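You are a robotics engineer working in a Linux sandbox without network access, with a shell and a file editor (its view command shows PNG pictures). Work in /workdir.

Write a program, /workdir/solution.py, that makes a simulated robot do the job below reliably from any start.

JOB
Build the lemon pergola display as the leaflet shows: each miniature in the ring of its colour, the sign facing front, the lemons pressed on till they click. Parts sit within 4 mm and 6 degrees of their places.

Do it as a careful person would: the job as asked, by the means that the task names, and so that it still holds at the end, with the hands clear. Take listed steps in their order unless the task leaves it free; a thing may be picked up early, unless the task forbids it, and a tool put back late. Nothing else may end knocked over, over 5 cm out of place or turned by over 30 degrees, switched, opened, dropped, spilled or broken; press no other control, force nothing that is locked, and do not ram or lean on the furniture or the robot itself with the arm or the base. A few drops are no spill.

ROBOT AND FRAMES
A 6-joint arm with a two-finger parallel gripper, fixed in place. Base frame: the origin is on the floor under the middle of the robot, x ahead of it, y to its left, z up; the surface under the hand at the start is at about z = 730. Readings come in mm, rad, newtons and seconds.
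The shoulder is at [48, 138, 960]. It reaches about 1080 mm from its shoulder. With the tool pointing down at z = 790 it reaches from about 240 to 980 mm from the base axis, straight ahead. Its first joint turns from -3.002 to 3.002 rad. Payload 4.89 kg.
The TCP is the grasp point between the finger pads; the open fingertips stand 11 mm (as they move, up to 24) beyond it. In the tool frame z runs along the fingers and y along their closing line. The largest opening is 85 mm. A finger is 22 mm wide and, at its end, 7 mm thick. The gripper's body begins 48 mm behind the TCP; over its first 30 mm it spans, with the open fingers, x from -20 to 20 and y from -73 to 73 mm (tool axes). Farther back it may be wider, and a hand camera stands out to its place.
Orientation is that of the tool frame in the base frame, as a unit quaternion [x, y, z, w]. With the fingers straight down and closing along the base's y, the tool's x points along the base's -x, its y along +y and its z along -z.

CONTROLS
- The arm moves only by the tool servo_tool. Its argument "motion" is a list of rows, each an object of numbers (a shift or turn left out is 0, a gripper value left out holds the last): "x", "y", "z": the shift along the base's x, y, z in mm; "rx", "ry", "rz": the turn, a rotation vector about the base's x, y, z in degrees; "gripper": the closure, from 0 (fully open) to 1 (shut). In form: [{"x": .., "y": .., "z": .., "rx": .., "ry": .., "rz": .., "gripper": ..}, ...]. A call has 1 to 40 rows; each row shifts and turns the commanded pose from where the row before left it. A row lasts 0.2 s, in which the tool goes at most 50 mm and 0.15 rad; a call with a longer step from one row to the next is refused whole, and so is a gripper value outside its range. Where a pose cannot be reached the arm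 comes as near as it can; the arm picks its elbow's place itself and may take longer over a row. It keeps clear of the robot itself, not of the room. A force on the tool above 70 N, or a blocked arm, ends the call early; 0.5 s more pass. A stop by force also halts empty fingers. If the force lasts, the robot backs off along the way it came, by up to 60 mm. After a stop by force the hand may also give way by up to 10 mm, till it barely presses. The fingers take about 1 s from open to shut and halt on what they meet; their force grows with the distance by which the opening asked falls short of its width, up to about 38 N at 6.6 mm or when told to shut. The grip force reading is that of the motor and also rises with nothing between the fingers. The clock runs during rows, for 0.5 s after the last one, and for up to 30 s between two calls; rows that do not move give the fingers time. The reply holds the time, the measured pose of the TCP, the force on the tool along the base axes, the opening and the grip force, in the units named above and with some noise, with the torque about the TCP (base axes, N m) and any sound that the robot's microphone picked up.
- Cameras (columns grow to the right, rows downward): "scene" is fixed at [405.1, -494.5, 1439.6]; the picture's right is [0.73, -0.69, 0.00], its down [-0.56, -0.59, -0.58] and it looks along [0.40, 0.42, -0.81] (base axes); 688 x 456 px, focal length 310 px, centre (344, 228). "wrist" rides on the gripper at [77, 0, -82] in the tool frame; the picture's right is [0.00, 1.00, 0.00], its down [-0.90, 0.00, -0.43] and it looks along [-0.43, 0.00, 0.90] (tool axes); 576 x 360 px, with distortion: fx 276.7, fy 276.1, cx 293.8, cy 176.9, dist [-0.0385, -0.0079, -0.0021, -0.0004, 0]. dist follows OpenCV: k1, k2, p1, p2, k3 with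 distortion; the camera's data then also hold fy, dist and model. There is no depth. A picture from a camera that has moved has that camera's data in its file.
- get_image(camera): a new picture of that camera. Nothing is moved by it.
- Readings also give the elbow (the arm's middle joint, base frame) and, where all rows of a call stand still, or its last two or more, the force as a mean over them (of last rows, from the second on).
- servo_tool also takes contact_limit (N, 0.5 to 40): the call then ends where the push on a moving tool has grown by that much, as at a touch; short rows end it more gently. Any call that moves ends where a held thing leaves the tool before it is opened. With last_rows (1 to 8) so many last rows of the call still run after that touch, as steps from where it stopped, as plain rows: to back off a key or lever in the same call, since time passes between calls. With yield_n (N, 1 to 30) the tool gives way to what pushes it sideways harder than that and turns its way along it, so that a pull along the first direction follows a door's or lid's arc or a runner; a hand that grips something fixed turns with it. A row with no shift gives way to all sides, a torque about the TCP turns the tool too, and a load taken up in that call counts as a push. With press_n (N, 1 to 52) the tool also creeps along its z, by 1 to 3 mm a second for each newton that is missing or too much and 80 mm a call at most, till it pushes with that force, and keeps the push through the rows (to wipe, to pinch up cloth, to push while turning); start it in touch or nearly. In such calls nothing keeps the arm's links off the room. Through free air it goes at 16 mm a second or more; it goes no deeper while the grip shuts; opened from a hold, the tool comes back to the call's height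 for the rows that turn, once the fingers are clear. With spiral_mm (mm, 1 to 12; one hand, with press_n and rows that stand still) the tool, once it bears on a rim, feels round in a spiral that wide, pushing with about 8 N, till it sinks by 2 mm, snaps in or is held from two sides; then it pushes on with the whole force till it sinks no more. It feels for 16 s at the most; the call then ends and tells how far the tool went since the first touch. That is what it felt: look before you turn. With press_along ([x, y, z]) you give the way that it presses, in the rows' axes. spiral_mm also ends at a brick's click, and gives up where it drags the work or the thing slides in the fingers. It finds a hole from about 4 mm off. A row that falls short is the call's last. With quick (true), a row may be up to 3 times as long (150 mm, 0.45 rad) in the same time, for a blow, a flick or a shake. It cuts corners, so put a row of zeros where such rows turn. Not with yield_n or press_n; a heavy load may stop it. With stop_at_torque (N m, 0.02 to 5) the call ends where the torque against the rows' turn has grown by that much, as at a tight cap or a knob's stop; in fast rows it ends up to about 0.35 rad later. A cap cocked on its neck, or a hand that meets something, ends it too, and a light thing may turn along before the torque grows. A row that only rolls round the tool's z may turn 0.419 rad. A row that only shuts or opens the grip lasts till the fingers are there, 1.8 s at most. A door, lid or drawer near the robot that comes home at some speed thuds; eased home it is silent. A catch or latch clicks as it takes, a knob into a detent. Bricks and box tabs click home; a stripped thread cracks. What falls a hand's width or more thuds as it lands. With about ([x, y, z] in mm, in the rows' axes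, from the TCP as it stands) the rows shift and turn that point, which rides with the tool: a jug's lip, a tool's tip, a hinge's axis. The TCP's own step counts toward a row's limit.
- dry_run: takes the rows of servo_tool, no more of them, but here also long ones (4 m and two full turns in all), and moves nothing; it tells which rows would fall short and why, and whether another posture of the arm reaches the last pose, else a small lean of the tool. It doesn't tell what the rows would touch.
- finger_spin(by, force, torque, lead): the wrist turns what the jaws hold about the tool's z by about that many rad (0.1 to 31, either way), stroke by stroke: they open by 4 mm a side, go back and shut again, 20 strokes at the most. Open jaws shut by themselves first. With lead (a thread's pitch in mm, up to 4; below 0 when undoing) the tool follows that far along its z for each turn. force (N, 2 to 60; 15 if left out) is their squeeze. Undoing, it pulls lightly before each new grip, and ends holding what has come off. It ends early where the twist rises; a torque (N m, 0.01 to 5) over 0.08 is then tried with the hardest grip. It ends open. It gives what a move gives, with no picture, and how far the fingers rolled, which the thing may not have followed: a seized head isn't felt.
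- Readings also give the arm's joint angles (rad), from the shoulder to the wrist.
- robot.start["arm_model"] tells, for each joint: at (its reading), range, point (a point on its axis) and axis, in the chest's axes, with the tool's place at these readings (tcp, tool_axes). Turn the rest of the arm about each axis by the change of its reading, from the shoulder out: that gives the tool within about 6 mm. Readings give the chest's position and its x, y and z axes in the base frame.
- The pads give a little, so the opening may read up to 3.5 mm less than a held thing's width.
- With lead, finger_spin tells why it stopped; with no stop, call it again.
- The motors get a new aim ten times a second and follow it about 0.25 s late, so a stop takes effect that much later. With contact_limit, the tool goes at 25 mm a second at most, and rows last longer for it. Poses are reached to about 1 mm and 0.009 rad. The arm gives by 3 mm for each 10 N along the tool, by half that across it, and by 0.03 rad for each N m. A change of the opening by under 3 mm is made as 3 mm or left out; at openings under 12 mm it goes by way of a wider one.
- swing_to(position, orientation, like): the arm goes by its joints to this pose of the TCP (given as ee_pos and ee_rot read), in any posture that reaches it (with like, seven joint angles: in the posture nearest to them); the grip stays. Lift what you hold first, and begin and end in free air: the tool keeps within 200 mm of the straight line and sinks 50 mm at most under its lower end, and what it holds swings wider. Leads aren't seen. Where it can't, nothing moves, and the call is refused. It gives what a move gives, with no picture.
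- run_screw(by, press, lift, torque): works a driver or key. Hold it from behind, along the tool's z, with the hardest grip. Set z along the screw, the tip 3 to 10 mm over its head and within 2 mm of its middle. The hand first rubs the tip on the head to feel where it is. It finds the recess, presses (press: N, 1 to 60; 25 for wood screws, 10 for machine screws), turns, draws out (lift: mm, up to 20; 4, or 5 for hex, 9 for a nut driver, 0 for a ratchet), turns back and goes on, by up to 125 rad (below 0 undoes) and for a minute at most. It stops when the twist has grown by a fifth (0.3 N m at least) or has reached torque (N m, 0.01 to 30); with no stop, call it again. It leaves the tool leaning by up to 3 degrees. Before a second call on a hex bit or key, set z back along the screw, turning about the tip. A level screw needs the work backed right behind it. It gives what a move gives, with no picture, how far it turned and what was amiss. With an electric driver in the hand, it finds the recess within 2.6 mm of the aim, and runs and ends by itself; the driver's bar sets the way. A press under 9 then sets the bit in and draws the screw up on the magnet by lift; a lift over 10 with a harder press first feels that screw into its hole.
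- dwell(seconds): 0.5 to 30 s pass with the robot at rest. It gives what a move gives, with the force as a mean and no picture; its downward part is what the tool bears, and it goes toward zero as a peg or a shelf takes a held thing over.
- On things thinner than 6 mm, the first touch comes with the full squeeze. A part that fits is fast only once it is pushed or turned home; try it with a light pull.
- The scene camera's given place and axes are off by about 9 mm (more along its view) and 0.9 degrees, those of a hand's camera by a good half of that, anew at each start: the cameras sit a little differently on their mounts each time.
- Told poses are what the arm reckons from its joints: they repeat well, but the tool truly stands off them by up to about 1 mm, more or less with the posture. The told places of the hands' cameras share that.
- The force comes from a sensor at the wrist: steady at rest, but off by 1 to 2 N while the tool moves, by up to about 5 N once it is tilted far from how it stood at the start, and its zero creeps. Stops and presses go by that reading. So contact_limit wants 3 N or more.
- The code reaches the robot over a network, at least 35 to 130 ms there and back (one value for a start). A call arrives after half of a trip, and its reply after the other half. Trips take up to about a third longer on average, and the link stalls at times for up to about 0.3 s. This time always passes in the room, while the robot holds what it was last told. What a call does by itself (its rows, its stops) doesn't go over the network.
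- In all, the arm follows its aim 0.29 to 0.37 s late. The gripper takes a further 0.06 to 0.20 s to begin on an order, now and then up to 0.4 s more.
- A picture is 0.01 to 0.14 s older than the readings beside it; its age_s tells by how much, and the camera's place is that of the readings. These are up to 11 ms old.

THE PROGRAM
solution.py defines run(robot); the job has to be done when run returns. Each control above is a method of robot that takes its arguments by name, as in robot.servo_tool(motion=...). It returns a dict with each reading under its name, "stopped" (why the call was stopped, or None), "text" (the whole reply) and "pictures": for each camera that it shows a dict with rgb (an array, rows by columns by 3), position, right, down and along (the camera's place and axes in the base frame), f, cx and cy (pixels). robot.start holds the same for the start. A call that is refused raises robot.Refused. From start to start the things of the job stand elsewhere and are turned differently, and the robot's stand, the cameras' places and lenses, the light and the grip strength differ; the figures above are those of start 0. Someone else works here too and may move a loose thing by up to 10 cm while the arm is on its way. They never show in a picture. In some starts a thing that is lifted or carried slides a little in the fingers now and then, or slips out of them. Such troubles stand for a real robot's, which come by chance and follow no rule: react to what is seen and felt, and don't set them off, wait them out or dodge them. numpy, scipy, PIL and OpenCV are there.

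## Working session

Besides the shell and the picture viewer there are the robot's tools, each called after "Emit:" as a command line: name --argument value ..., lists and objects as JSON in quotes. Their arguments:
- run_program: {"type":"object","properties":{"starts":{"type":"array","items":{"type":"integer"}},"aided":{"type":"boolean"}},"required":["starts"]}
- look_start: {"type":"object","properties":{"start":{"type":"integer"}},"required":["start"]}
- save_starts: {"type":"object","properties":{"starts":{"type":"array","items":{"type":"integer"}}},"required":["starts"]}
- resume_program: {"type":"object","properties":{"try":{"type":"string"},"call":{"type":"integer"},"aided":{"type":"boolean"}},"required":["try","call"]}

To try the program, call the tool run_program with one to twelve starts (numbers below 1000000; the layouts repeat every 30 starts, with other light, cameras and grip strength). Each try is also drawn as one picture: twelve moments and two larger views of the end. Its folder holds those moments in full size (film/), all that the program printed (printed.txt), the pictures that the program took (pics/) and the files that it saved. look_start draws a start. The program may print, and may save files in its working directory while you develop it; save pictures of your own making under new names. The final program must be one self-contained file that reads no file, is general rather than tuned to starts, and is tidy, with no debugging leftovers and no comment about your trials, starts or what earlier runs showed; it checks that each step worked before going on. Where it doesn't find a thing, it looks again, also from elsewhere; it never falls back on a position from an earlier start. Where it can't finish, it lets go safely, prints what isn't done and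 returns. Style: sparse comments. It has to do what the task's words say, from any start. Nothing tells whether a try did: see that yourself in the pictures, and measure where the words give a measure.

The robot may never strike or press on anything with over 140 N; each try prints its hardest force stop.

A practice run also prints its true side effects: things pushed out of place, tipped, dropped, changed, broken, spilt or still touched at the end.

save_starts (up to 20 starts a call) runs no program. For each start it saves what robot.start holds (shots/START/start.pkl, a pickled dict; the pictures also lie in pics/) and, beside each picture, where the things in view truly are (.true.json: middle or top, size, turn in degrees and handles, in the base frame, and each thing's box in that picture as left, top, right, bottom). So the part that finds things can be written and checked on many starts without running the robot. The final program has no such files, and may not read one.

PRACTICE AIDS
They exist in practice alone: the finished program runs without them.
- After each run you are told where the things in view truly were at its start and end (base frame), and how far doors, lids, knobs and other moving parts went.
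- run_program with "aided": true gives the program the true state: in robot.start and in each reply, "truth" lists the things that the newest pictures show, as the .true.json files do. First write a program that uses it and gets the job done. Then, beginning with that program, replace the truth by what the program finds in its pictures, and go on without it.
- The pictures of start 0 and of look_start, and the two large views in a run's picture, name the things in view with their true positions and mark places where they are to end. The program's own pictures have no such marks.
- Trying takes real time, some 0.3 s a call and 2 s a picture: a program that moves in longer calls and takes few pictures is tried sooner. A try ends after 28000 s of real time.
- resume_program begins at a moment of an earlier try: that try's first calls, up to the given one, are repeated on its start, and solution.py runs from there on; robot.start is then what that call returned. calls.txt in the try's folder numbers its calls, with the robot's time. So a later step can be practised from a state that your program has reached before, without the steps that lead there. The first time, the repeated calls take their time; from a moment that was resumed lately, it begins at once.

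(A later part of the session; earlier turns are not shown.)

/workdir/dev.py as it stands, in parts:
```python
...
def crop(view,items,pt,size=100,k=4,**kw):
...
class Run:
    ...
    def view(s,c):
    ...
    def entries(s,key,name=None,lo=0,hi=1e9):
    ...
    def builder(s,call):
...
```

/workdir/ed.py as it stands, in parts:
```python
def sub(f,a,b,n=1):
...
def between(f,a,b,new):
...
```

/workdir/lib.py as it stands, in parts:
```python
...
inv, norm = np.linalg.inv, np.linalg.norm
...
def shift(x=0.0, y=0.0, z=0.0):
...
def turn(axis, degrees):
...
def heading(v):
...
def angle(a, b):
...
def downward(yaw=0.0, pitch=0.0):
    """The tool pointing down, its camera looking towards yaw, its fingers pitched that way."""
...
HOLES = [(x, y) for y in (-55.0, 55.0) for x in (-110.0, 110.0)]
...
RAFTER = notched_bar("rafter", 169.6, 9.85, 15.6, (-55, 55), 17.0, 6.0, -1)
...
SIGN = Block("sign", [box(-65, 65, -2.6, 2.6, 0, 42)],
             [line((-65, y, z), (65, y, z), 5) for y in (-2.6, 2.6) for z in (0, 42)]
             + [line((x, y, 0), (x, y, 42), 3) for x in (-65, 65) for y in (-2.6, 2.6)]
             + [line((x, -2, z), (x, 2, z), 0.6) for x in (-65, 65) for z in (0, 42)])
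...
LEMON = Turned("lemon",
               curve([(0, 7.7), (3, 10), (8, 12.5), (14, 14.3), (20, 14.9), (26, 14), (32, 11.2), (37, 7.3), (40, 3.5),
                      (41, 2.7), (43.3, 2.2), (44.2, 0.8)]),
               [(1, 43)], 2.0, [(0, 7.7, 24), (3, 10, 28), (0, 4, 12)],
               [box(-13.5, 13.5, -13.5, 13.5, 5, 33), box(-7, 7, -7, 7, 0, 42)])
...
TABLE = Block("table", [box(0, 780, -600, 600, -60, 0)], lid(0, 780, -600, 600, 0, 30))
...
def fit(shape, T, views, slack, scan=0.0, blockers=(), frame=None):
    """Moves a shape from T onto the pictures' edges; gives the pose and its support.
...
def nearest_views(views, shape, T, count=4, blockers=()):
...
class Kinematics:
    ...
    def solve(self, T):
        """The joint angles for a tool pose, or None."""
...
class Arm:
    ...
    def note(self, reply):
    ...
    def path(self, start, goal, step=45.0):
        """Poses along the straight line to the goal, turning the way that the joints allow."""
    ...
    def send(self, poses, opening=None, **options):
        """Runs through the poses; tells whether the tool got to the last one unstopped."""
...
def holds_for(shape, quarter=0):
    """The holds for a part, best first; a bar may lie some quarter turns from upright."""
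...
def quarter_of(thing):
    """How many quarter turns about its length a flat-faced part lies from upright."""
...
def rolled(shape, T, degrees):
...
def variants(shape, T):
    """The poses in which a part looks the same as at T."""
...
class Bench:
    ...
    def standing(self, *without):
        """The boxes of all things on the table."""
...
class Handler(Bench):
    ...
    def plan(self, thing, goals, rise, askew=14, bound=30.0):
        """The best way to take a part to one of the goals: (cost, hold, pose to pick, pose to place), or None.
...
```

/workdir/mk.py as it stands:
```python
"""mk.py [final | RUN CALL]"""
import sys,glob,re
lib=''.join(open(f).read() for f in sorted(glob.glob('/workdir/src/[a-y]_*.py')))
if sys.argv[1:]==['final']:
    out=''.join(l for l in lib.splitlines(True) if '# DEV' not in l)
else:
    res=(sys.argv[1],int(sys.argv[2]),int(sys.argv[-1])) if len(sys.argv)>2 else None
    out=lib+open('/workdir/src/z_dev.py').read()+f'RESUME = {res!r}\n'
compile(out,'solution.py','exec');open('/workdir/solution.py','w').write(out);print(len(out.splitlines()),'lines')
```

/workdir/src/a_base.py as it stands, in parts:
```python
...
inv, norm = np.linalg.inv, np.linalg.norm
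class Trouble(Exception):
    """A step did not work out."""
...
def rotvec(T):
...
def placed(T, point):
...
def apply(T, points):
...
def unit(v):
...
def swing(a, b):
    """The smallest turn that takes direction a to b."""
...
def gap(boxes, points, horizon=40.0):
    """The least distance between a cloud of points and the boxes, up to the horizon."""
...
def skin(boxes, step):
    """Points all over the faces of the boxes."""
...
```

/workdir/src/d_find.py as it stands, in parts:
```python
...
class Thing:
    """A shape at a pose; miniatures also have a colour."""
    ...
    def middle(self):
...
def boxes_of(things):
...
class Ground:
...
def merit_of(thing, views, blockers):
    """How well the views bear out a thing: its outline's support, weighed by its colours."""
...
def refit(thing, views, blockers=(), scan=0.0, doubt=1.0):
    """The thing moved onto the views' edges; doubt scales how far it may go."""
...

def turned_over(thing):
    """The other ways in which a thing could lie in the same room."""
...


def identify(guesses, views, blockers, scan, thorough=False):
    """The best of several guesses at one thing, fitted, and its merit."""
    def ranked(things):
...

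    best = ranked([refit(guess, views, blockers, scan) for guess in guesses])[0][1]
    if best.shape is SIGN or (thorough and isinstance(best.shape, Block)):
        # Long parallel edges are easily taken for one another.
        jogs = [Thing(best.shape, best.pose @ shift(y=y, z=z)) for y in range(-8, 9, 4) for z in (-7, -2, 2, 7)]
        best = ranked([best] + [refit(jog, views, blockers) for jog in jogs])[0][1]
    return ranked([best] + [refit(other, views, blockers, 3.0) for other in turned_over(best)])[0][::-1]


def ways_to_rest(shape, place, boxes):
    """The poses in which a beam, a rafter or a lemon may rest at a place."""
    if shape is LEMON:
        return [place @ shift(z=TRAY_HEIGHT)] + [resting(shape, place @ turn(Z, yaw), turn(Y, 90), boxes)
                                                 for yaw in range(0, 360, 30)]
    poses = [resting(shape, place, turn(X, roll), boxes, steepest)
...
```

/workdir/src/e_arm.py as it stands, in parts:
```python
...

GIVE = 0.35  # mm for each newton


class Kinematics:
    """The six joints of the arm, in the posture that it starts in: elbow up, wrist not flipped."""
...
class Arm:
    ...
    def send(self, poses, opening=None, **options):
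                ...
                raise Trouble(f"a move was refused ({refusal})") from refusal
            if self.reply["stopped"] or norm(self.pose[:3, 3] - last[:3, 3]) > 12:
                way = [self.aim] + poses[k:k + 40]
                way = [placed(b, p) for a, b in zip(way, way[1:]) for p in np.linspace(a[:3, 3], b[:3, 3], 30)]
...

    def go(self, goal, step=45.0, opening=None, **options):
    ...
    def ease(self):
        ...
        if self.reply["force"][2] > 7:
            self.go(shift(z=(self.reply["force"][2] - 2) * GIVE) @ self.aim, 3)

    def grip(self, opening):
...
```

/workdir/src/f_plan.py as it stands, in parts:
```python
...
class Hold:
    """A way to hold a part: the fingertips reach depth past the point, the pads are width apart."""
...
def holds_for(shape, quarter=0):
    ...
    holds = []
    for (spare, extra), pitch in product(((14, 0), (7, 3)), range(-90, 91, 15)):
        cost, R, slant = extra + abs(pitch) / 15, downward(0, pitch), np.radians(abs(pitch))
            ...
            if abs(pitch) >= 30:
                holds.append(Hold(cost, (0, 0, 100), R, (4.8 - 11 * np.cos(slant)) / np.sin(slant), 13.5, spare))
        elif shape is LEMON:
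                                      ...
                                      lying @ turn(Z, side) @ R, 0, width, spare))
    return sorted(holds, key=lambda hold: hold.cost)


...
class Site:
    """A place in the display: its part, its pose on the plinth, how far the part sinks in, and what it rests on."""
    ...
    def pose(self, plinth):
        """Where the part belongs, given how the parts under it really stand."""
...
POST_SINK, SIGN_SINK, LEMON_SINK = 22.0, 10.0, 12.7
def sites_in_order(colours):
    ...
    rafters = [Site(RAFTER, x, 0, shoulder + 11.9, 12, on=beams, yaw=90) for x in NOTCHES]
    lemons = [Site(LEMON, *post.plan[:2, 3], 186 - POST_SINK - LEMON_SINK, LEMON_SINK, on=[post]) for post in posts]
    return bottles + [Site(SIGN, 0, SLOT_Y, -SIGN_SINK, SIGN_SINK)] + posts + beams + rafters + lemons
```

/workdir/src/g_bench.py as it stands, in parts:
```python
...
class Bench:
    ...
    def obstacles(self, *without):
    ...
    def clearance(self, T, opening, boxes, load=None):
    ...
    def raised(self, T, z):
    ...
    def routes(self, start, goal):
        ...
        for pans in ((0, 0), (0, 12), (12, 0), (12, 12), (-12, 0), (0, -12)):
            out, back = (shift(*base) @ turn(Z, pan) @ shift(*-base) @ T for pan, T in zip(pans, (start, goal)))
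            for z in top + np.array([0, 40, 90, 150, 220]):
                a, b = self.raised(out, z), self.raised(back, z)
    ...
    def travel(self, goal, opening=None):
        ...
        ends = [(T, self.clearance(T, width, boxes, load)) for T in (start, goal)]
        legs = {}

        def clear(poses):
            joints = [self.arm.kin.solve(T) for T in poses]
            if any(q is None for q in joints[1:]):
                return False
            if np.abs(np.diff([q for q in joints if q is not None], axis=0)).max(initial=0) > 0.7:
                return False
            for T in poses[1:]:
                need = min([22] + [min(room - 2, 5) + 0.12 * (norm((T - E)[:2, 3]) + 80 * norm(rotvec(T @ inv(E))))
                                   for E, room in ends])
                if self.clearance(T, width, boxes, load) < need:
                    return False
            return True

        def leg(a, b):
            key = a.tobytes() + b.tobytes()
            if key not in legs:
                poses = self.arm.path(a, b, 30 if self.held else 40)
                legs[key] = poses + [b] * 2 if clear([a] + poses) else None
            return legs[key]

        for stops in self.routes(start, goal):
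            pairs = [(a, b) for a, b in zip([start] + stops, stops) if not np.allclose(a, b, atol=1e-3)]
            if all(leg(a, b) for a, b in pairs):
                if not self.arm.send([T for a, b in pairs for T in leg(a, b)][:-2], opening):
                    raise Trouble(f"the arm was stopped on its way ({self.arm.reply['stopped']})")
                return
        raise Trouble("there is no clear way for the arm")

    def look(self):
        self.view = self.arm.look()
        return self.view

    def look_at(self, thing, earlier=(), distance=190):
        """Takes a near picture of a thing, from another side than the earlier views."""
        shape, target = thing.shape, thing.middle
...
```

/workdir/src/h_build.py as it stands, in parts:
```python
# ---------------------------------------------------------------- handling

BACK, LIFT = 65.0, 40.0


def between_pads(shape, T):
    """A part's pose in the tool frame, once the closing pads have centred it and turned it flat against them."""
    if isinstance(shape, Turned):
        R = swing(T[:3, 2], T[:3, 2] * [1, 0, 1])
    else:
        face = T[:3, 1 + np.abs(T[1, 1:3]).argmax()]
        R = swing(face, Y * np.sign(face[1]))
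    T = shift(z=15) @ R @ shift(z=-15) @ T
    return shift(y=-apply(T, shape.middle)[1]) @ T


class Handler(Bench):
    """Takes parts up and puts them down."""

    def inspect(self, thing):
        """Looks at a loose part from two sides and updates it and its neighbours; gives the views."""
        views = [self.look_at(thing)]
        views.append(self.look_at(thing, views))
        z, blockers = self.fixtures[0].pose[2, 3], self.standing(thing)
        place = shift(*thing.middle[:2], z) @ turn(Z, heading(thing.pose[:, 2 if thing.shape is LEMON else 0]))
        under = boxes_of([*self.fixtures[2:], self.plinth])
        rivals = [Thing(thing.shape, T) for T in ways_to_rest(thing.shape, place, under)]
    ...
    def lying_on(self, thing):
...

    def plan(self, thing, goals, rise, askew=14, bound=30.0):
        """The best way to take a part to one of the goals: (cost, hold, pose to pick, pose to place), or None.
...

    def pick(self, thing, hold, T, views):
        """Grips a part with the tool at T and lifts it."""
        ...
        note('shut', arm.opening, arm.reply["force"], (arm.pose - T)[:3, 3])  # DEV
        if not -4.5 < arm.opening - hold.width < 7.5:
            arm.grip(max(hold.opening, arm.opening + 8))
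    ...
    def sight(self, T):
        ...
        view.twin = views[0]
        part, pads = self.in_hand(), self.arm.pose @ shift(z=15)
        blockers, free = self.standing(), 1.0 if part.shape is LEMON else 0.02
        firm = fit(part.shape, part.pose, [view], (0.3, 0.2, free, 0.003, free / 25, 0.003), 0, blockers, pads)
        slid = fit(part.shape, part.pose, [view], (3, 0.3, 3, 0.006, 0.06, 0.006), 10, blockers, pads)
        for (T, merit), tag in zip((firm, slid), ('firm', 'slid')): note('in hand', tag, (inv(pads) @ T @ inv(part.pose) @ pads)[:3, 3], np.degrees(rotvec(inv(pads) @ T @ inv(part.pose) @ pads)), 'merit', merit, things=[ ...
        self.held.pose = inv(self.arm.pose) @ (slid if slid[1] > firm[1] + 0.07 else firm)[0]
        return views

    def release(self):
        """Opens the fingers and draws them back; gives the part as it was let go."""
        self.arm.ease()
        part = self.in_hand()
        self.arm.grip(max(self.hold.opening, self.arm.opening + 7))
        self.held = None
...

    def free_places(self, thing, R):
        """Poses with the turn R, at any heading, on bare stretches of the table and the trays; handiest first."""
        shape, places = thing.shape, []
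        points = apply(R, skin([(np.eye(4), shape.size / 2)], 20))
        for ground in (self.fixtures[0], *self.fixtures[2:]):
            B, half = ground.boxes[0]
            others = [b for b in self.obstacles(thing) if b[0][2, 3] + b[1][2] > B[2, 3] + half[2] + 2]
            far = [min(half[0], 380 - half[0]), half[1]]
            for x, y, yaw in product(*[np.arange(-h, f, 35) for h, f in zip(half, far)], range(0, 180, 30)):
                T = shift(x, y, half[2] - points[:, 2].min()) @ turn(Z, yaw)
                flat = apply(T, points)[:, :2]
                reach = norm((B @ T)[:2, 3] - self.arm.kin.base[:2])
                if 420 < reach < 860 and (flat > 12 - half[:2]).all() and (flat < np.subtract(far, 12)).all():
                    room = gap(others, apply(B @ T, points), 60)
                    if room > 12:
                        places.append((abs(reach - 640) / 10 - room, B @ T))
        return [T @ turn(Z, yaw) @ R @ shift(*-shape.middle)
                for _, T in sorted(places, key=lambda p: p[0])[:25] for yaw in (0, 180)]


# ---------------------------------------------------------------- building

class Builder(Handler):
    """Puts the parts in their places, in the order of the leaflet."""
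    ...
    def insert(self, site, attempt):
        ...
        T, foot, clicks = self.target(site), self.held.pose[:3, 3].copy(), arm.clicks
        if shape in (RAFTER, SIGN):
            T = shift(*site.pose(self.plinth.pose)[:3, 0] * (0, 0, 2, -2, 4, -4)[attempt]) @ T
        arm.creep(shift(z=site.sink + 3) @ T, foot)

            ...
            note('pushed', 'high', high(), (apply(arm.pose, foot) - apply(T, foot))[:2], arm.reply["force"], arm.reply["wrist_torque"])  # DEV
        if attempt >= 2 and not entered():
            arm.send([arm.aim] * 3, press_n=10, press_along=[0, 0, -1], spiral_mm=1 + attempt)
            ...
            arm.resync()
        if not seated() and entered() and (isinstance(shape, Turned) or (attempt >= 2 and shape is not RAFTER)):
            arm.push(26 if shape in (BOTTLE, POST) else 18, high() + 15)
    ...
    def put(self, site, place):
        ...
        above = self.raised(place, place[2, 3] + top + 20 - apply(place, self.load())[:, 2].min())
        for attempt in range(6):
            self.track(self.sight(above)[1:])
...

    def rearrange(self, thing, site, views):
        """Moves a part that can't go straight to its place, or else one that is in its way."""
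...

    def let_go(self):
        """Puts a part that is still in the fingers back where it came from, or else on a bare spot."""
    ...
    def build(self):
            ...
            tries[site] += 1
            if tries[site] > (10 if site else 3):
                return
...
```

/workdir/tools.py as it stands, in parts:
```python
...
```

```bash
cd /workdir && cp -r src src_bak2 && cat > e1.py <<'E'
from ed import *
# arm
sub('src/e_arm.py','''            if self.reply["stopped"] or norm(self.pose[:3, 3] - last[:3, 3]) > 12:
''','''            if self.reply["stopped"] or (norm(self.pose[:3, 3] - last[:3, 3]) > 12 and norm(self.reply["force"]) < 9):
''')
sub('src/e_arm.py','''            self.go(shift(z=(self.reply["force"][2] - 2) * GIVE) @ self.aim, 3)
''','''            self.go(shift(z=self.pose[2, 3] - self.aim[2, 3]) @ self.aim, 3)
''')
sub('src/e_arm.py','''GIVE = 0.35  # mm for each newton


''','')
# holds and sites
sub('src/f_plan.py','range(-90, 91, 15)','range(-135, 136, 15)')
sub('src/f_plan.py','(4.8 - 11 * np.cos(slant)) / np.sin(slant)','(4.8 - 11 * abs(np.cos(slant))) / np.sin(slant)')
sub('src/f_plan.py','''    lemons = [Site(LEMON, *post.plan[:2, 3], 186 - POST_SINK - LEMON_SINK, LEMON_SINK, on=[post]) for post in posts]
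''','''    lemons = [Site(LEMON, x, y, 186 - POST_SINK - LEMON_SINK, LEMON_SINK, on=[beams[y > 0]]) for x, y in HOLES]
''')
# finding
sub('src/d_find.py','''    if best.shape is SIGN or (thorough and isinstance(best.shape, Block)):
        # Long parallel edges are easily taken for one another.
        jogs = [Thing(best.shape, best.pose @ shift(y=y, z=z)) for y in range(-8, 9, 4) for z in (-7, -2, 2, 7)]
        best = ranked([best] + [refit(jog, views, blockers) for jog in jogs])[0][1]
    return ranked([best] + [refit(other, views, blockers, 3.0) for other in turned_over(best)])[0][::-1]
''','''    if best.shape is SIGN or (thorough and isinstance(best.shape, Block)):
        # Long parallel edges are easily taken for one another.
        jogs = [shift(y=y, z=z) for y in range(-8, 9, 4) for z in (-7, -2, 2, 7)]
        best = ranked([best] + [refit(other, views, blockers) for other in jogged(best, jogs)])[0][1]
    best = ranked([best] + [refit(other, views, blockers, 3.0) for other in jogged(best, best.shape.flips)])[0][1]
    if thorough and best.shape is LEMON:
        # A lemon may lean on an edge at any angle.
        for size in (25, 10):
            jogs = [turn(X, a) @ turn(Y, b) for a, b in product((-size, 0, size), repeat=2)]
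            best = ranked([best] + [refit(other, views, blockers, 4.0) for other in jogged(best, jogs)])[0][1]
    return best, merit_of(best, views, blockers)
''')
between('src/d_find.py','def turned_over(thing):','def identify(','''def jogged(thing, moves):
    """The thing after each of the moves, which are given in its own axes about its middle."""
    about = thing.pose @ shift(*thing.shape.middle)
    return [Thing(thing.shape, about @ move @ shift(*-thing.shape.middle), thing.colour) for move in moves]


''')
E
cat ed.py; python3 e1.py; grep -n "turned_over" src/*.py; sed -n '/^def jogged/,/^def ways/p' src/d_find.py
cat > t19.py <<'E'
from dev import *
import sys
for name in sys.argv[1:]:
    r=Run(name);cks=sorted(r.d['ck'])
    for text,ths,vs in r.entries('inspect','lemon'):
        c=int(text.split()[0]);b=r.builder(max(k for k in cks if k<c))
        thing=min((t for t in b.loose if t.shape is LEMON),key=lambda t:norm(t.middle-ths[0].middle))
        z, blockers = b.fixtures[0].pose[2, 3], b.standing(thing)
        place = shift(*thing.middle[:2], z) @ turn(Z, heading(thing.pose[:, 2]))
        rivals = [Thing(LEMON, T) for T in ways_to_rest(LEMON, place, boxes_of([*b.fixtures[2:], b.plinth]))]
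        t0=time.time();seen, merit = identify([thing] + rivals, vs, blockers, 7.0, True)
        print(name,c,'old',text.split()[-1],'new %.2f'%merit,(seen.middle-ths[0].middle).round(1),'turn %.1f'%angle(seen.pose[:3,2],ths[0].pose[:3,2]),'tilt %.0f'%angle(seen.pose[:3,2],Z),'%.1fs'%(time.time()-t0))
E
cat par.sh; nproc; for n in 021_start1 021_start5 021_start0 021_start3; do OMP_NUM_THREADS=1 python3 t19.py $n > tmp/o_$n.txt & sleep 1; done; wait; cat tmp/o_021*.txt
```

```text
def sub(f,a,b,n=1):
    f='/workdir/src/'+f
    s=open(f).read(); assert s.count(a)>=1,(f,a); open(f,'w').write(s.replace(a,b) if n==0 else s.replace(a,b,n))
def between(f,a,b,new):
    f='/workdir/src/'+f
    s=open(f).read(); i=s.index(a); j=s.index(b,i+1) if b else len(s); open(f,'w').write(s[:i]+new+s[j:])
src/d_find.py:184:def turned_over(thing):
src/d_find.py:200:    return ranked([best] + [refit(other, views, blockers, 3.0) for other in turned_over(best)])[0][::-1]
export OMP_NUM_THREADS=1 OPENBLAS_NUM_THREADS=1
python3 -c "import dev"
python3 $1 "$2" $4 > tmp/o1 2>&1 & (sleep 1; python3 $1 "$3" $4 >tmp/o2 2>&1); wait; cat tmp/o1 tmp/o2
2
021_start0 473 old 0.45 new 0.45 [0. 0. 0.] turn 0.0 tilt 86 1.7s
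021_start0 499 old 0.58 new 0.58 [0. 0. 0.] turn 0.0 tilt 86 0.9s
021_start0 524 old 0.47 new 0.47 [0. 0. 0.] turn 0.0 tilt 87 1.5s
021_start0 552 old 0.45 new 0.45 [0. 0. 0.] turn 0.0 tilt 102 0.9s
021_start0 580 old 0.51 new 0.51 [0. 0. 0.] turn 0.0 tilt 102 0.7s
021_start0 608 old 0.52 new 0.52 [0. 0. 0.] turn 0.0 tilt 102 0.7s
021_start0 636 old 0.43 new 0.43 [0. 0. 0.] turn 0.0 tilt 102 0.7s
021_start0 664 old 0.51 new 0.51 [0. 0. 0.] turn 0.0 tilt 102 0.7s
021_start1 450 old 0.40 new 0.40 [0. 0. 0.] turn 0.0 tilt 92 0.7s
021_start1 557 old 0.54 new 0.54 [0. 0. 0.] turn 0.0 tilt 84 0.7s
021_start1 581 old 0.51 new 0.51 [0. 0. 0.] turn 0.0 tilt 96 0.9s
021_start1 692 old 0.43 new 0.43 [0. 0. 0.] turn 0.0 tilt 103 1.6s
021_start1 720 old 0.58 new 0.58 [0. 0. 0.] turn 0.0 tilt 103 1.6s
021_start3 466 old 0.51 new 0.51 [0. 0. 0.] turn 0.0 tilt 87 1.6s
021_start3 494 old 0.54 new 0.54 [0. 0. 0.] turn 0.0 tilt 86 1.5s
021_start3 519 old 0.51 new 0.51 [0. 0. 0.] turn 0.0 tilt 85 0.9s
021_start3 546 old 0.48 new 0.48 [0. 0. 0.] turn 0.0 tilt 102 0.7s
021_start5 460 old 0.60 new 0.60 [0. 0. 0.] turn 0.0 tilt 59 0.7s
021_start5 578 old 0.56 new 0.56 [0. 0. 0.] turn 0.0 tilt 60 1.4s
021_start5 659 old 0.58 new 0.58 [0. 0. 0.] turn 0.0 tilt 85 1.7s
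021_start5 686 old 0.53 new 0.53 [0. 0. 0.] turn 0.0 tilt 85 1.4s
021_start5 710 old 0.56 new 0.56 [0. 0. 0.] turn 0.0 tilt 102 0.7sTraceback (most recent call last):
  File "/workdir/e1.py", line 3, in <module>
    sub('src/e_arm.py','''            if self.reply["stopped"] or norm(self.pose[:3, 3] - last[:3, 3]) > 12:
    ~~~^^^^^^^^^^^^^^^^^^^^^^^^^^^^^^^^^^^^^^^^^^^^^^^^^^^^^^^^^^^^^^^^^^^^^^^^^^^^^^^^^^^^^^^^^^^^^^^^^^^^^
    ''','''            if self.reply["stopped"] or (norm(self.pose[:3, 3] - last[:3, 3]) > 12 and norm(self.reply["force"]) < 9):
    ^^^^^^^^^^^^^^^^^^^^^^^^^^^^^^^^^^^^^^^^^^^^^^^^^^^^^^^^^^^^^^^^^^^^^^^^^^^^^^^^^^^^^^^^^^^^^^^^^^^^^^^^^^^^^^^^^^^^^^^^^^^^^
    ''')
    ^^^^
  File "/workdir/ed.py", line 3, in sub
    s=open(f).read(); assert s.count(a)>=1,(f,a); open(f,'w').write(s.replace(a,b) if n==0 else s.replace(a,b,n))
      ~~~~^^^
FileNotFoundError: [Errno 2] No such file or directory: '/workdir/src/src/e_arm.py'
```

```bash
cd /workdir && sed -i "s#'src/#'#g" e1.py && python3 e1.py && bash par.sh t19.py 021_start1 021_start5 && bash par.sh t19.py 021_start0 021_start3
```

```text
021_start1 450 old 0.40 new 0.52 [-1.8  0.7 -0. ] turn 26.6 tilt 117 1.5s
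021_start1 557 old 0.54 new 0.54 [ 0.   0.1 -0.1] turn 0.6 tilt 83 1.4s
021_start1 581 old 0.51 new 0.51 [0. 0. 0.] turn 0.0 tilt 96 1.4s
021_start1 692 old 0.43 new 0.44 [-0.1  0.  -0.1] turn 0.7 tilt 103 1.5s
021_start1 720 old 0.58 new 0.58 [-0.  -0.  -0.1] turn 0.5 tilt 103 1.5s
021_start5 460 old 0.60 new 0.60 [0. 0. 0.] turn 0.0 tilt 59 1.4s
021_start5 578 old 0.56 new 0.56 [-0.  0. -0.] turn 0.6 tilt 59 1.4s
021_start5 659 old 0.58 new 0.59 [-0.  0.  0.] turn 0.5 tilt 85 1.4s
021_start5 686 old 0.53 new 0.54 [-0.1 -0.  -0.1] turn 0.8 tilt 86 1.5s
021_start5 710 old 0.56 new 0.59 [ 0.1 -0.1 -0.1] turn 1.9 tilt 104 1.4s
021_start0 473 old 0.45 new 0.45 [ 0. -0. -0.] turn 0.3 tilt 86 1.5s
021_start0 499 old 0.58 new 0.59 [0. 0. 0.] turn 0.1 tilt 86 1.5s
021_start0 524 old 0.47 new 0.48 [-0.1 -0.1  0.2] turn 0.7 tilt 86 1.5s
021_start0 552 old 0.45 new 0.45 [ 0.1  0.  -0.1] turn 0.6 tilt 103 1.5s
021_start0 580 old 0.51 new 0.51 [ 0.1  0.  -0.1] turn 0.6 tilt 103 1.5s
021_start0 608 old 0.52 new 0.52 [ 0. -0. -0.] turn 0.3 tilt 102 1.5s
021_start0 636 old 0.43 new 0.44 [ 0.   0.1 -0.2] turn 1.2 tilt 103 1.5s
021_start0 664 old 0.51 new 0.51 [0. 0. 0.] turn 0.0 tilt 102 1.5s
021_start3 466 old 0.51 new 0.51 [0. 0. 0.] turn 0.0 tilt 87 1.5s
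021_start3 494 old 0.54 new 0.54 [0. 0. 0.] turn 0.0 tilt 86 1.5s
021_start3 519 old 0.51 new 0.51 [0. 0. 0.] turn 0.0 tilt 85 1.5s
021_start3 546 old 0.48 new 0.49 [ 0.  -0.1 -0.1] turn 0.5 tilt 102 1.6s
```

```bash
cd /workdir && cat > e2.py <<'E'
from ed import *
H='h_build.py'
between(H,'def between_pads','class Handler','''def between_pads(shape, T):
    """A part's pose in the tool frame, once the closing pads have centred it and turned it flat against them."""
    if shape is LEMON:
        R = np.eye(4)
    elif isinstance(shape, Turned):
        R = swing(T[:3, 2], T[:3, 2] * [1, 0, 1])
    else:
        face = T[:3, 1 + np.abs(T[1, 1:3]).argmax()]
        R = swing(face, Y * np.sign(face[1]))
    T = shift(z=15) @ R @ shift(z=-15) @ T
    return shift(y=-apply(T, shape.middle)[1]) @ T


def starts_for(thing, askew):
    """The poses, with their costs, that a part may be taken for: closing fingers turn a bar that they meet askew."""
    if isinstance(thing.shape, Turned):
        return [(0, T) for T in variants(thing.shape, thing.pose)]
    return [(abs(a) / 5, rolled(thing.shape, thing.pose, a)) for a in range(-askew, askew + 1, 7)]


''')
sub(H,'''BACK, LIFT = 65.0, 40.0
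''','''BACK, LIFT = 65.0, 40.0
# Where to feel for a part's place, along the finger pads and across them.
JOGS = [(0, 0), (0, 0), (2.3, 0), (-2.3, 0), (0, 1.2), (0, -1.2), (4.6, 0), (-4.6, 0)]
''')
between(H,'    def plan(self','    def pick(self','''    def effort(self, thing, boxes, bound=30.0):
        """The cost of the easiest way to take a part from among the boxes."""
        starts = starts_for(thing, 35)
        for hold in holds_for(thing.shape, quarter_of(thing)):
            if hold.cost < bound:
                tools = [(cost + hold.cost, T @ hold.tool) for cost, T in starts]
                bound = self.best_pose(tools, hold.opening, boxes, LIFT, bound)[0]
        return bound

    def plan(self, thing, goals, rise, askew=14, bound=30.0, later=()):
        """The best way to take a part to one of the goals: (cost, hold, pose to pick, pose to place), or None.

        The hand has to keep clear of the boxes in later, too, at the goal.
        """
        boxes, starts, best = self.obstacles(thing), starts_for(thing, askew), None
        for hold in holds_for(thing.shape, quarter_of(thing)):
            if hold.cost >= bound:
                break
            first, pick = self.best_pose([(cost, T @ hold.tool) for cost, T in starts], hold.opening, boxes, LIFT,
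                                         bound - hold.cost)
            if pick is not None:
                second, place = self.best_pose([(0, T @ hold.tool) for T in goals], hold.opening, boxes + list(later),
                                               rise, bound - hold.cost - first)
                if place is not None:
                    bound = hold.cost + first + second
                    best = bound, hold, pick, place
        return best

''')
between(H,'''        part, pads = self.in_hand(), self.arm.pose @ shift(z=15)''','''    def release(self''','''        part, pads = self.in_hand(), self.arm.pose @ shift(z=15)
        pads = placed(swing(pads[:3, 2], np.cross(pads[:3, 1], np.cross(pads[:3, 1], Z))) @ pads, pads[:3, 3])
        # One picture tells little about depth, so it must speak clearly for a slide that is not straight down.
        fits = []
        for doubt, level, down, swivel in ((0, 0.15, 0.02, 0.001), (0.05, 0.1, 3, 0.06), (0.17, 3, 3, 0.06)):
            T, merit = fit(part.shape, part.pose, [view], (level, 0.25, down, 0.004, swivel, 0.004), 10 * (down > 1),
                           self.standing(), pads)
            fits.append((merit - doubt, T))
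            note('in hand', doubt, (inv(pads) @ T @ inv(part.pose) @ pads)[:3, 3], np.degrees(rotvec(inv(pads) @ T @ inv(part.pose) @ pads)), 'merit', merit, things=[Thing(part.shape, T), part], views=views)  # DEV
        self.held.pose = inv(self.arm.pose) @ max(fits, key=lambda f: f[0])[1]
        return views

''')
between(H,'    def free_places(self','# ----------------','''    def free_places(self, thing, R):
        """Poses with the turn R, at any heading, on bare stretches of the table and the trays; handiest first."""
        shape, places = thing.shape, []
        points = apply(R, skin([(np.eye(4), shape.size / 2)], 20))
        for ground in (self.fixtures[0], *self.fixtures[2:]):
            B, half = ground.boxes[0]
            others = [b for b in self.obstacles(thing) if b[0][2, 3] + b[1][2] > B[2, 3] + half[2] + 2]
            far = [min(half[0], 380 - half[0]), half[1]]
            edge = 45 if shape is LEMON and ground.shape is TABLE else 12
            for x, y, yaw in product(*[np.arange(-h, f, 35) for h, f in zip(half, far)], range(0, 180, 30)):
                T = shift(x, y, half[2] - points[:, 2].min()) @ turn(Z, yaw)
                flat = apply(T, points)[:, :2]
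                reach = norm((B @ T)[:2, 3] - self.arm.kin.base[:2])
                if 420 < reach < 880 and (flat > edge - half[:2]).all() and (flat < np.subtract(far, edge)).all():
                    room = gap(others, apply(B @ T, points), 60)
                    if room > 12:
                        apart = min(norm((B @ T - self.plinth.pose)[:2, 3]), 350)
                        places.append((abs(reach - 640) / 10 - room - apart / 5, B @ T))
        return [T @ turn(Z, yaw) @ R @ shift(*-shape.middle)
                for _, T in sorted(places, key=lambda p: p[0])[:30] for yaw in (0, 180)]


''')
sub(H,'''        if shape in (RAFTER, SIGN):
            T = shift(*site.pose(self.plinth.pose)[:3, 0] * (0, 0, 2, -2, 4, -4)[attempt]) @ T
''','''        along = unit(np.cross(T[:3, 1], Z))
        T = shift(*JOGS[attempt] @ np.array([along, np.cross(Z, along)])) @ T
''')
between(H,'        if attempt >= 2 and not entered():','        if not seated() and entered() and (isinst','')
sub(H,'for attempt in range(6):','for attempt in range(len(JOGS)):')
between(H,'    def rearrange(self','    def let_go(self','''    def to_come(self, thing):
        """The boxes of the parts that are yet to be placed, up to the last one of a thing's kind."""
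        last = max(k for k, site in enumerate(self.sites) if site.shape is thing.shape)
        return boxes_of(Thing(site.shape, self.plinth.pose @ site.plan) for site in self.sites[:last + 1] if not site.part)

    def staging(self, thing, site):
        return self.plan(thing, self.stopovers(thing, site), LIFT, 35, later=self.to_come(thing))

    def hemmed_in(self, site):
        """A loose part that can be moved now, but would be hard to take once more of the display stands."""
        boxes = self.obstacles(*self.loose)
        for thing in self.loose:
            later = self.effort(thing, boxes + self.to_come(thing))
            if later > 8 and self.effort(thing, boxes, later - 5) < later - 5:
                note('hemmed in', thing, thing.middle, later)  # DEV
                if not self.lying_on(thing) and self.staging(thing, site):
                    return thing
        return None

    def rearrange(self, thing, site, views):
        """Moves a part that can't go straight to its place, or else one that is in its way."""
        for other in self.lying_on(thing) or [thing] + self.neighbours(thing, 40)[:3]:
            if other is not thing or self.view is not views[-1]:
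                views = self.inspect(other)
            plan = self.staging(other, site)
            if plan:
                _, hold, pick, place = plan
                note('stage', other, plan[0], 'tilts', angle(pick[:3, 2], -Z), angle(place[:3, 2], -Z), 'open', hold.opening, hold.tool[:3, 3], 'to', place[:3, 3])  # DEV
                self.pick(other, hold, pick, views)
                return self.set_down(place @ inv(hold.tool))
        raise Trouble(f"the {thing} can't be taken")

    def gauge(self, site):
        """Measures anew what a site rests on, since that has some play."""
        spot = Thing(site.shape, site.pose(self.plinth.pose))
        views = [self.look_at(spot)]
        views.append(self.look_at(spot, views))
        self.track(views)
        for support in site.on:
            self.judge(support, views, 3.2)

    def advance(self, site):
        """Fills a site, or prepares for that."""
        thing = self.hemmed_in(site)
        if thing:
            return self.rearrange(thing, site, self.inspect(thing))
        if site.shape is LEMON:
            self.gauge(site)
        thing = self.choose(site)
        views = self.inspect(thing)
        plan = self.direct(thing, site)
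        if plan is None:
            return self.rearrange(thing, site, views)
        _, hold, pick, place = plan
        note('plan', plan[0], 'tilts', angle(pick[:3, 2], -Z), angle(place[:3, 2], -Z), 'open', hold.opening, hold.tool[:3, 3])  # DEV
        self.pick(thing, hold, pick, views)
        clicks = self.arm.clicks
        self.put(site, place)
        site.part, site.clicked = self.release(), site.shape is LEMON and self.arm.clicks > clicks
        self.confirm(site)

''')
sub(H,'tries[site] > (10 if site else 3)','tries[site] > (12 if site else 3)')
G='g_bench.py'
sub(G,'''            out, back = (shift(*base) @ turn(Z, pan) @ shift(*-base) @ T for pan, T in zip(pans, (start, goal)))
''','''            out, back = (self.raised(shift(*base) @ turn(Z, pan) @ shift(*-base) @ T, T[2, 3] + 30) if pan else T
                         for pan, T in zip(pans, (start, goal)))
''')
between(G,'        legs = {}\n','    def look(self)','''        legs = {}

        def spare(poses):
            """How much of the room that it should have a way keeps."""
            joints = [self.arm.kin.solve(T) for T in poses]
            if any(q is None for q in joints[1:]):
                return 0
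            if np.abs(np.diff([q for q in joints if q is not None], axis=0)).max(initial=0) > 0.7:
                return 0
            least = 1
            for T in poses[1:]:
                need = min([22] + [min(room - 2, 5) + 0.12 * (norm((T - E)[:2, 3]) + 80 * norm(rotvec(T @ inv(E))))
                                   for E, room in ends])
                least = min(least, 1 - (need - self.clearance(T, width, boxes, load)) / max(need, 1))
                if least < 0.3:
                    break
            return least

        def leg(a, b):
            key = a.tobytes() + b.tobytes()
            if key not in legs:
                poses = self.arm.path(a, b, 30 if self.held else 40)
                legs[key] = spare([a] + poses), poses + [b] * 2
            return legs[key]

        for care in (1, 0.6, 0.3):
            for stops in self.routes(start, goal):
                pairs = [(a, b) for a, b in zip([start] + stops, stops) if not np.allclose(a, b, atol=1e-3)]
                if all(leg(a, b)[0] >= care for a, b in pairs):
                    if care < 1: note('tight way', care)  # DEV
                    if not self.arm.send([T for a, b in pairs for T in leg(a, b)[1]][:-2], opening):
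                        raise Trouble(f"the arm was stopped on its way ({self.arm.reply['stopped']})")
                    return
        raise Trouble("there is no clear way for the arm")

''')
E
python3 e2.py && grep -n "def swing" -A8 src/a_base.py && cat > t20.py <<'E'
from dev import *
import sys
_lib=sys.modules['lib'];_lib.note=lambda *a,**k:print('     ',*[x.round() if isinstance(x,np.ndarray) else x for x in a])
for name in sys.argv[1].split(','):
    r=Run(name);cks=sorted(r.d['ck']);b=r.builder(cks[0]);t0=time.time()
    print(name,b.plinth.pose[:2,3].round())
    boxes=b.obstacles(*b.loose)
    print('  ',[(t.shape.name[:2],round(b.effort(t,boxes)),round(b.effort(t,boxes+b.to_come(t)))) for t in b.loose],'%.1fs'%(time.time()-t0))
    for k in range(4):
        t0=time.time();t=b.hemmed_in(b.sites[0])
        if not t: print('   none %.1fs'%(time.time()-t0));break
        cost,hold,pick,place=b.staging(t,b.sites[0]);t.pose=place@inv(hold.tool)
        print('   stage',t,round(cost,1),hold.tool[:3,3].round(),'tilts',round(angle(pick[:3,2],-Z)),round(angle(place[:3,2],-Z)),'to',t.middle.round(),'%.1fs'%(time.time()-t0))
E
bash par.sh t20.py 021_start7,021_start0,021_start1,020_start8 021_start3,021_start5,020_start2,020_start4
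```

```text
71:def swing(a, b):
72-    """The smallest turn that takes direction a to b."""
73-    return turn(unit(np.cross(a, b)), angle(a, b))
74-
75-
76-def downward(yaw=0.0, pitch=0.0):
77-    """The tool pointing down, its camera looking towards yaw, its fingers pitched that way."""
78-    return turn(Z, yaw) @ turn(Y, 180 - pitch)
79-
021_start7 [ 830. -143.]
   [('be', 14, 30), ('be', 2, 2), ('po', 0, 0), ('po', 0, 0), ('si', 1, 1), ('po', 0, 0), ('po', 0, 0), ('le', 2, 2), ('mi', 0, 0), ('mi', 0, 0), ('ra', 0, 0), ('mi', 0, 0), ('le', 30, 30), ('ra', 0, 0), ('mi', 0, 0), ('ra', 0, 0), ('mi', 0, 0), ('ra', 0, 1), ('le', 1, 1), ('le', 2, 2)] 2.3s
      hemmed in beam [ 997. -494.  738.] 30.0
   stage beam 14.7 [122.  -0.  25.] tilts 33 30 to [809. 342. 738.] 3.0s
   none 0.9s
021_start0 [ 635. -128.]
   [('po', 0, 0), ('po', 0, 0), ('po', 0, 0), ('po', 0, 0), ('si', 0, 0), ('be', 0, 0), ('ra', 0, 0), ('be', 0, 0), ('mi', 0, 0), ('le', 2, 2), ('mi', 0, 0), ('mi', 0, 0), ('mi', 0, 0), ('mi', 0, 0), ('le', 2, 2), ('ra', 0, 0), ('ra', 0, 0), ('le', 2, 2), ('le', 2, 2), ('ra', 1, 1)] 0.8s
   none 0.5s
021_start1 [631. -94.]
   [('po', 0, 0), ('po', 0, 0), ('be', 2, 2), ('po', 0, 0), ('be', 0, 0), ('po', 0, 0), ('si', 0, 0), ('mi', 0, 0), ('le', 2, 2), ('ra', 0, 0), ('le', 2, 2), ('ra', 0, 0), ('mi', 0, 0), ('mi', 0, 0), ('mi', 0, 0), ('ra', 0, 0), ('le', 2, 2), ('mi', 0, 0), ('le', 1, 1), ('ra', 0, 0)] 0.9s
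   none 0.5s
020_start8 [574.   2.]
   [('po', 0, 0), ('si', 0, 0), ('be', 0, 0), ('po', 0, 0), ('po', 0, 0), ('po', 0, 0), ('mi', 0, 0), ('be', 0, 0), ('le', 2, 2), ('ra', 0, 0), ('le', 1, 1), ('mi', 0, 0), ('mi', 0, 0), ('mi', 0, 0), ('ra', 0, 0), ('le', 2, 2), ('ra', 3, 3), ('mi', 0, 0), ('le', 3, 3), ('ra', 0, 0)] 1.4s
   none 0.7s
021_start3 [ 769. -160.]
   [('po', 0, 0), ('po', 0, 0), ('po', 0, 0), ('po', 0, 0), ('be', 3, 3), ('si', 0, 0), ('be', 1, 1), ('mi', 0, 0), ('ra', 3, 8), ('mi', 0, 0), ('ra', 0, 0), ('le', 1, 1), ('le', 2, 2), ('ra', 0, 0), ('le', 2, 2), ('le', 1, 1), ('ra', 0, 0), ('mi', 0, 0), ('mi', 0, 0), ('mi', 0, 0)] 4.2s
   none 3.5s
021_start5 [622.  50.]
   [('po', 0, 0), ('po', 0, 0), ('po', 0, 0), ('po', 0, 0), ('be', 0, 0), ('be', 0, 0), ('mi', 0, 0), ('si', 1, 1), ('le', 2, 2), ('le', 1, 1), ('mi', 0, 0), ('ra', 0, 0), ('ra', 0, 0), ('mi', 0, 0), ('ra', 0, 0), ('le', 1, 1), ('mi', 0, 0), ('ra', 0, 0), ('mi', 0, 0), ('le', 2, 2)] 0.7s
   none 0.4s
020_start2 [ 692. -116.]
   [('po', 0, 0), ('po', 0, 0), ('po', 0, 0), ('po', 0, 0), ('be', 4, 4), ('be', 0, 0), ('mi', 0, 0), ('ra', 0, 0), ('le', 1, 1), ('mi', 0, 0), ('le', 2, 2), ('si', 0, 0), ('le', 2, 2), ('mi', 0, 0), ('ra', 0, 2), ('mi', 0, 0), ('ra', 0, 0), ('mi', 0, 0), ('ra', 0, 0), ('le', 0, 0)] 0.9s
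   none 0.6s
020_start4 [ 695. -101.]
   [('po', 0, 0), ('po', 0, 0), ('po', 0, 0), ('po', 0, 0), ('be', 0, 0), ('si', 0, 0), ('mi', 0, 0), ('ra', 0, 0), ('ra', 0, 0), ('ra', 0, 0), ('le', 2, 2), ('le', 2, 2), ('mi', 0, 0), ('mi', 0, 0), ('ra', 0, 1), ('le', 2, 2), ('le', 2, 2), ('be', 6, 6), ('mi', 0, 0), ('mi', 0, 0)] 1.0s
   none 0.6s
```

```bash
cd /workdir && cat > t21.py <<'E'
from dev import *
r=Run('021_start0');b=r.builder(548);t=b.loose[0]
p=b.staging(t,b.sites[-1]);print(p and (p[0],p[1].tool[:3,3],angle(p[2][:3,2],-Z),angle(p[3][:3,2],-Z),p[3][:3,3]))
if p:
    t.pose=p[3]@inv(p[1].tool);d=b.direct(t,b.sites[-1]);print('direct',d and d[0])
r=Run('021_start7');cks=sorted(r.d['ck']);b=r.builder(cks[-1])
boxes=b.obstacles(*b.loose)
for t in b.loose:
    if t.shape is LEMON: print(t.middle,t.pose[:3,2],apply(inv(b.plinth.pose),t.middle),b.effort(t,boxes), b.effort(t,boxes+b.to_come(t)))
t=min((t for t in b.loose if t.shape is LEMON),key=lambda t:norm(t.middle-b.plinth.middle))
vs=[r.view(c) for c in sorted(r.d['shots']) if c<30 or 437<c<462]
vs=nearest_views(vs,LEMON,t.pose,6,b.standing(t))
ims=[crop(v,[(LEMON,t.pose)],t.middle,110,4,gamma=.7) for v in vs]
cv2.imwrite('tmp/a.png',np.vstack([np.hstack(ims[i:i+3]) for i in range(0,6,3)])[...,::-1])
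E
python3 t21.py
```

```text
(np.float64(1.9110752284215116), array([-17.,   0.,  20.]), np.float64(2.7270963696593657), np.float64(2.7937244803397436), array([656.59, 329.26, 771.36]))
direct 6.340446725778223
[678.6  207.5  753.93] [-0.34 -0.91  0.23] [-352.91 -145.4    -3.89] 1.8026360211238186 1.8026360211238186
[745.85   1.25 743.97] [ 0.86  0.46 -0.21] [-145.54  -81.72  -13.85] 30.0 30.0
[639.23 141.39 744.34] [-0.86  0.41 -0.3 ] [-287.49 -185.91  -13.48] 2.1804498361773654 2.1804498361773654
[852.03 132.13 753.25] [0.94 0.34 0.07] [-274.56   26.7    -4.56] 1.422692876006576 1.422692876006576
```

View /workdir/tmp/a.png

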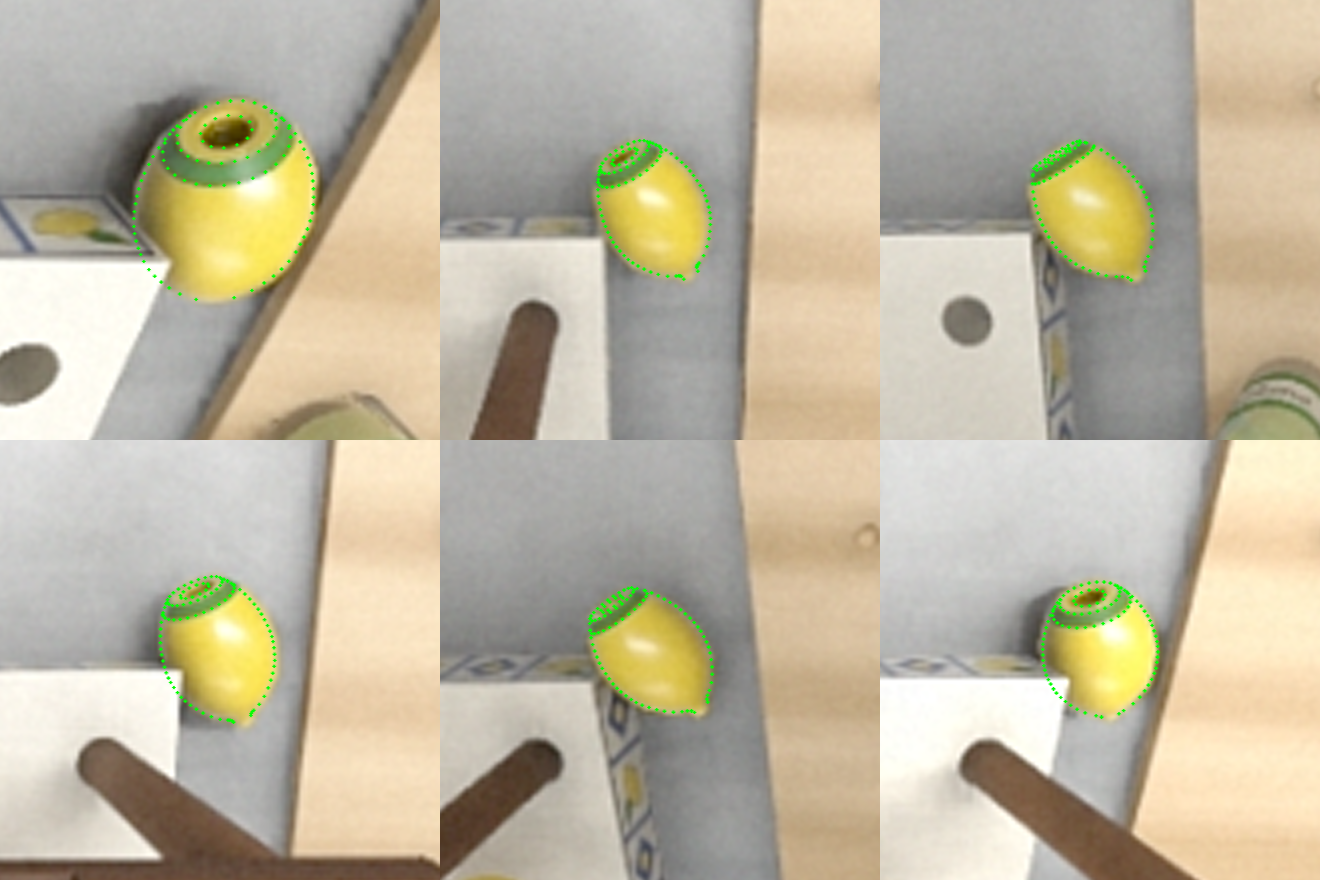

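```bash
cd /workdir && cat > e3.py <<'E'
from ed import *
sub('f_plan.py','''    return sorted(holds, key=lambda hold: hold.cost)
''','''    if shape is LEMON:
        # Skewed holds serve only to fetch a lemon out of a corner.
        for skew, pitch in product(range(0, 360, 15), range(-30, 31, 15)):
            R = downward(0, 90) @ turn(Z, skew) @ turn(Y, pitch)
            cost = 16 + abs(pitch) / 15 + 2 * abs(np.sin(np.radians(2 * skew)))
            holds.append(Hold(cost, shape.middle, R, 4.5, np.ptp(shape.skin @ R[:3, 1]), 9))
    return sorted(holds, key=lambda hold: hold.cost)
''')
sub('h_build.py','if not -4.5 < arm.opening - hold.width < 7.5:','if not 0.6 * hold.width < arm.opening < hold.width + 7.5:')
E
python3 e3.py; bash par.sh t20.py 021_start7 021_start3
```

```text
021_start7 [ 830. -143.]
   [('be', 14, 30), ('be', 2, 2), ('po', 0, 0), ('po', 0, 0), ('si', 1, 1), ('po', 0, 0), ('po', 0, 0), ('le', 2, 2), ('mi', 0, 0), ('mi', 0, 0), ('ra', 0, 0), ('mi', 0, 0), ('le', 17, 18), ('ra', 0, 0), ('mi', 0, 0), ('ra', 0, 0), ('mi', 0, 0), ('ra', 0, 1), ('le', 1, 1), ('le', 2, 2)] 2.6s
      hemmed in beam [ 997. -494.  738.] 30.0
   stage beam 14.7 [122.  -0.  25.] tilts 33 30 to [809. 342. 738.] 3.1s
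   none 1.0s
021_start3 [ 769. -160.]
   [('po', 0, 0), ('po', 0, 0), ('po', 0, 0), ('po', 0, 0), ('be', 3, 3), ('si', 0, 0), ('be', 1, 1), ('mi', 0, 0), ('ra', 3, 8), ('mi', 0, 0), ('ra', 0, 0), ('le', 1, 1), ('le', 2, 2), ('ra', 0, 0), ('le', 2, 2), ('le', 1, 1), ('ra', 0, 0), ('mi', 0, 0), ('mi', 0, 0), ('mi', 0, 0)] 4.3s
   none 3.6s
```

```bash
cd /workdir && python3 - <<'E'
from ed import *
sub('h_build.py','if later > 8 and self.effort(thing, boxes, later - 5) < later - 5:','if later > 15 or (later > 8 and self.effort(thing, boxes) < later - 5):')
E
python3 mk.py && python3 -m pyflakes solution.py 2>/dev/null | head; grep -n "GIVE" solution.py
```

```text
2019 lines
```

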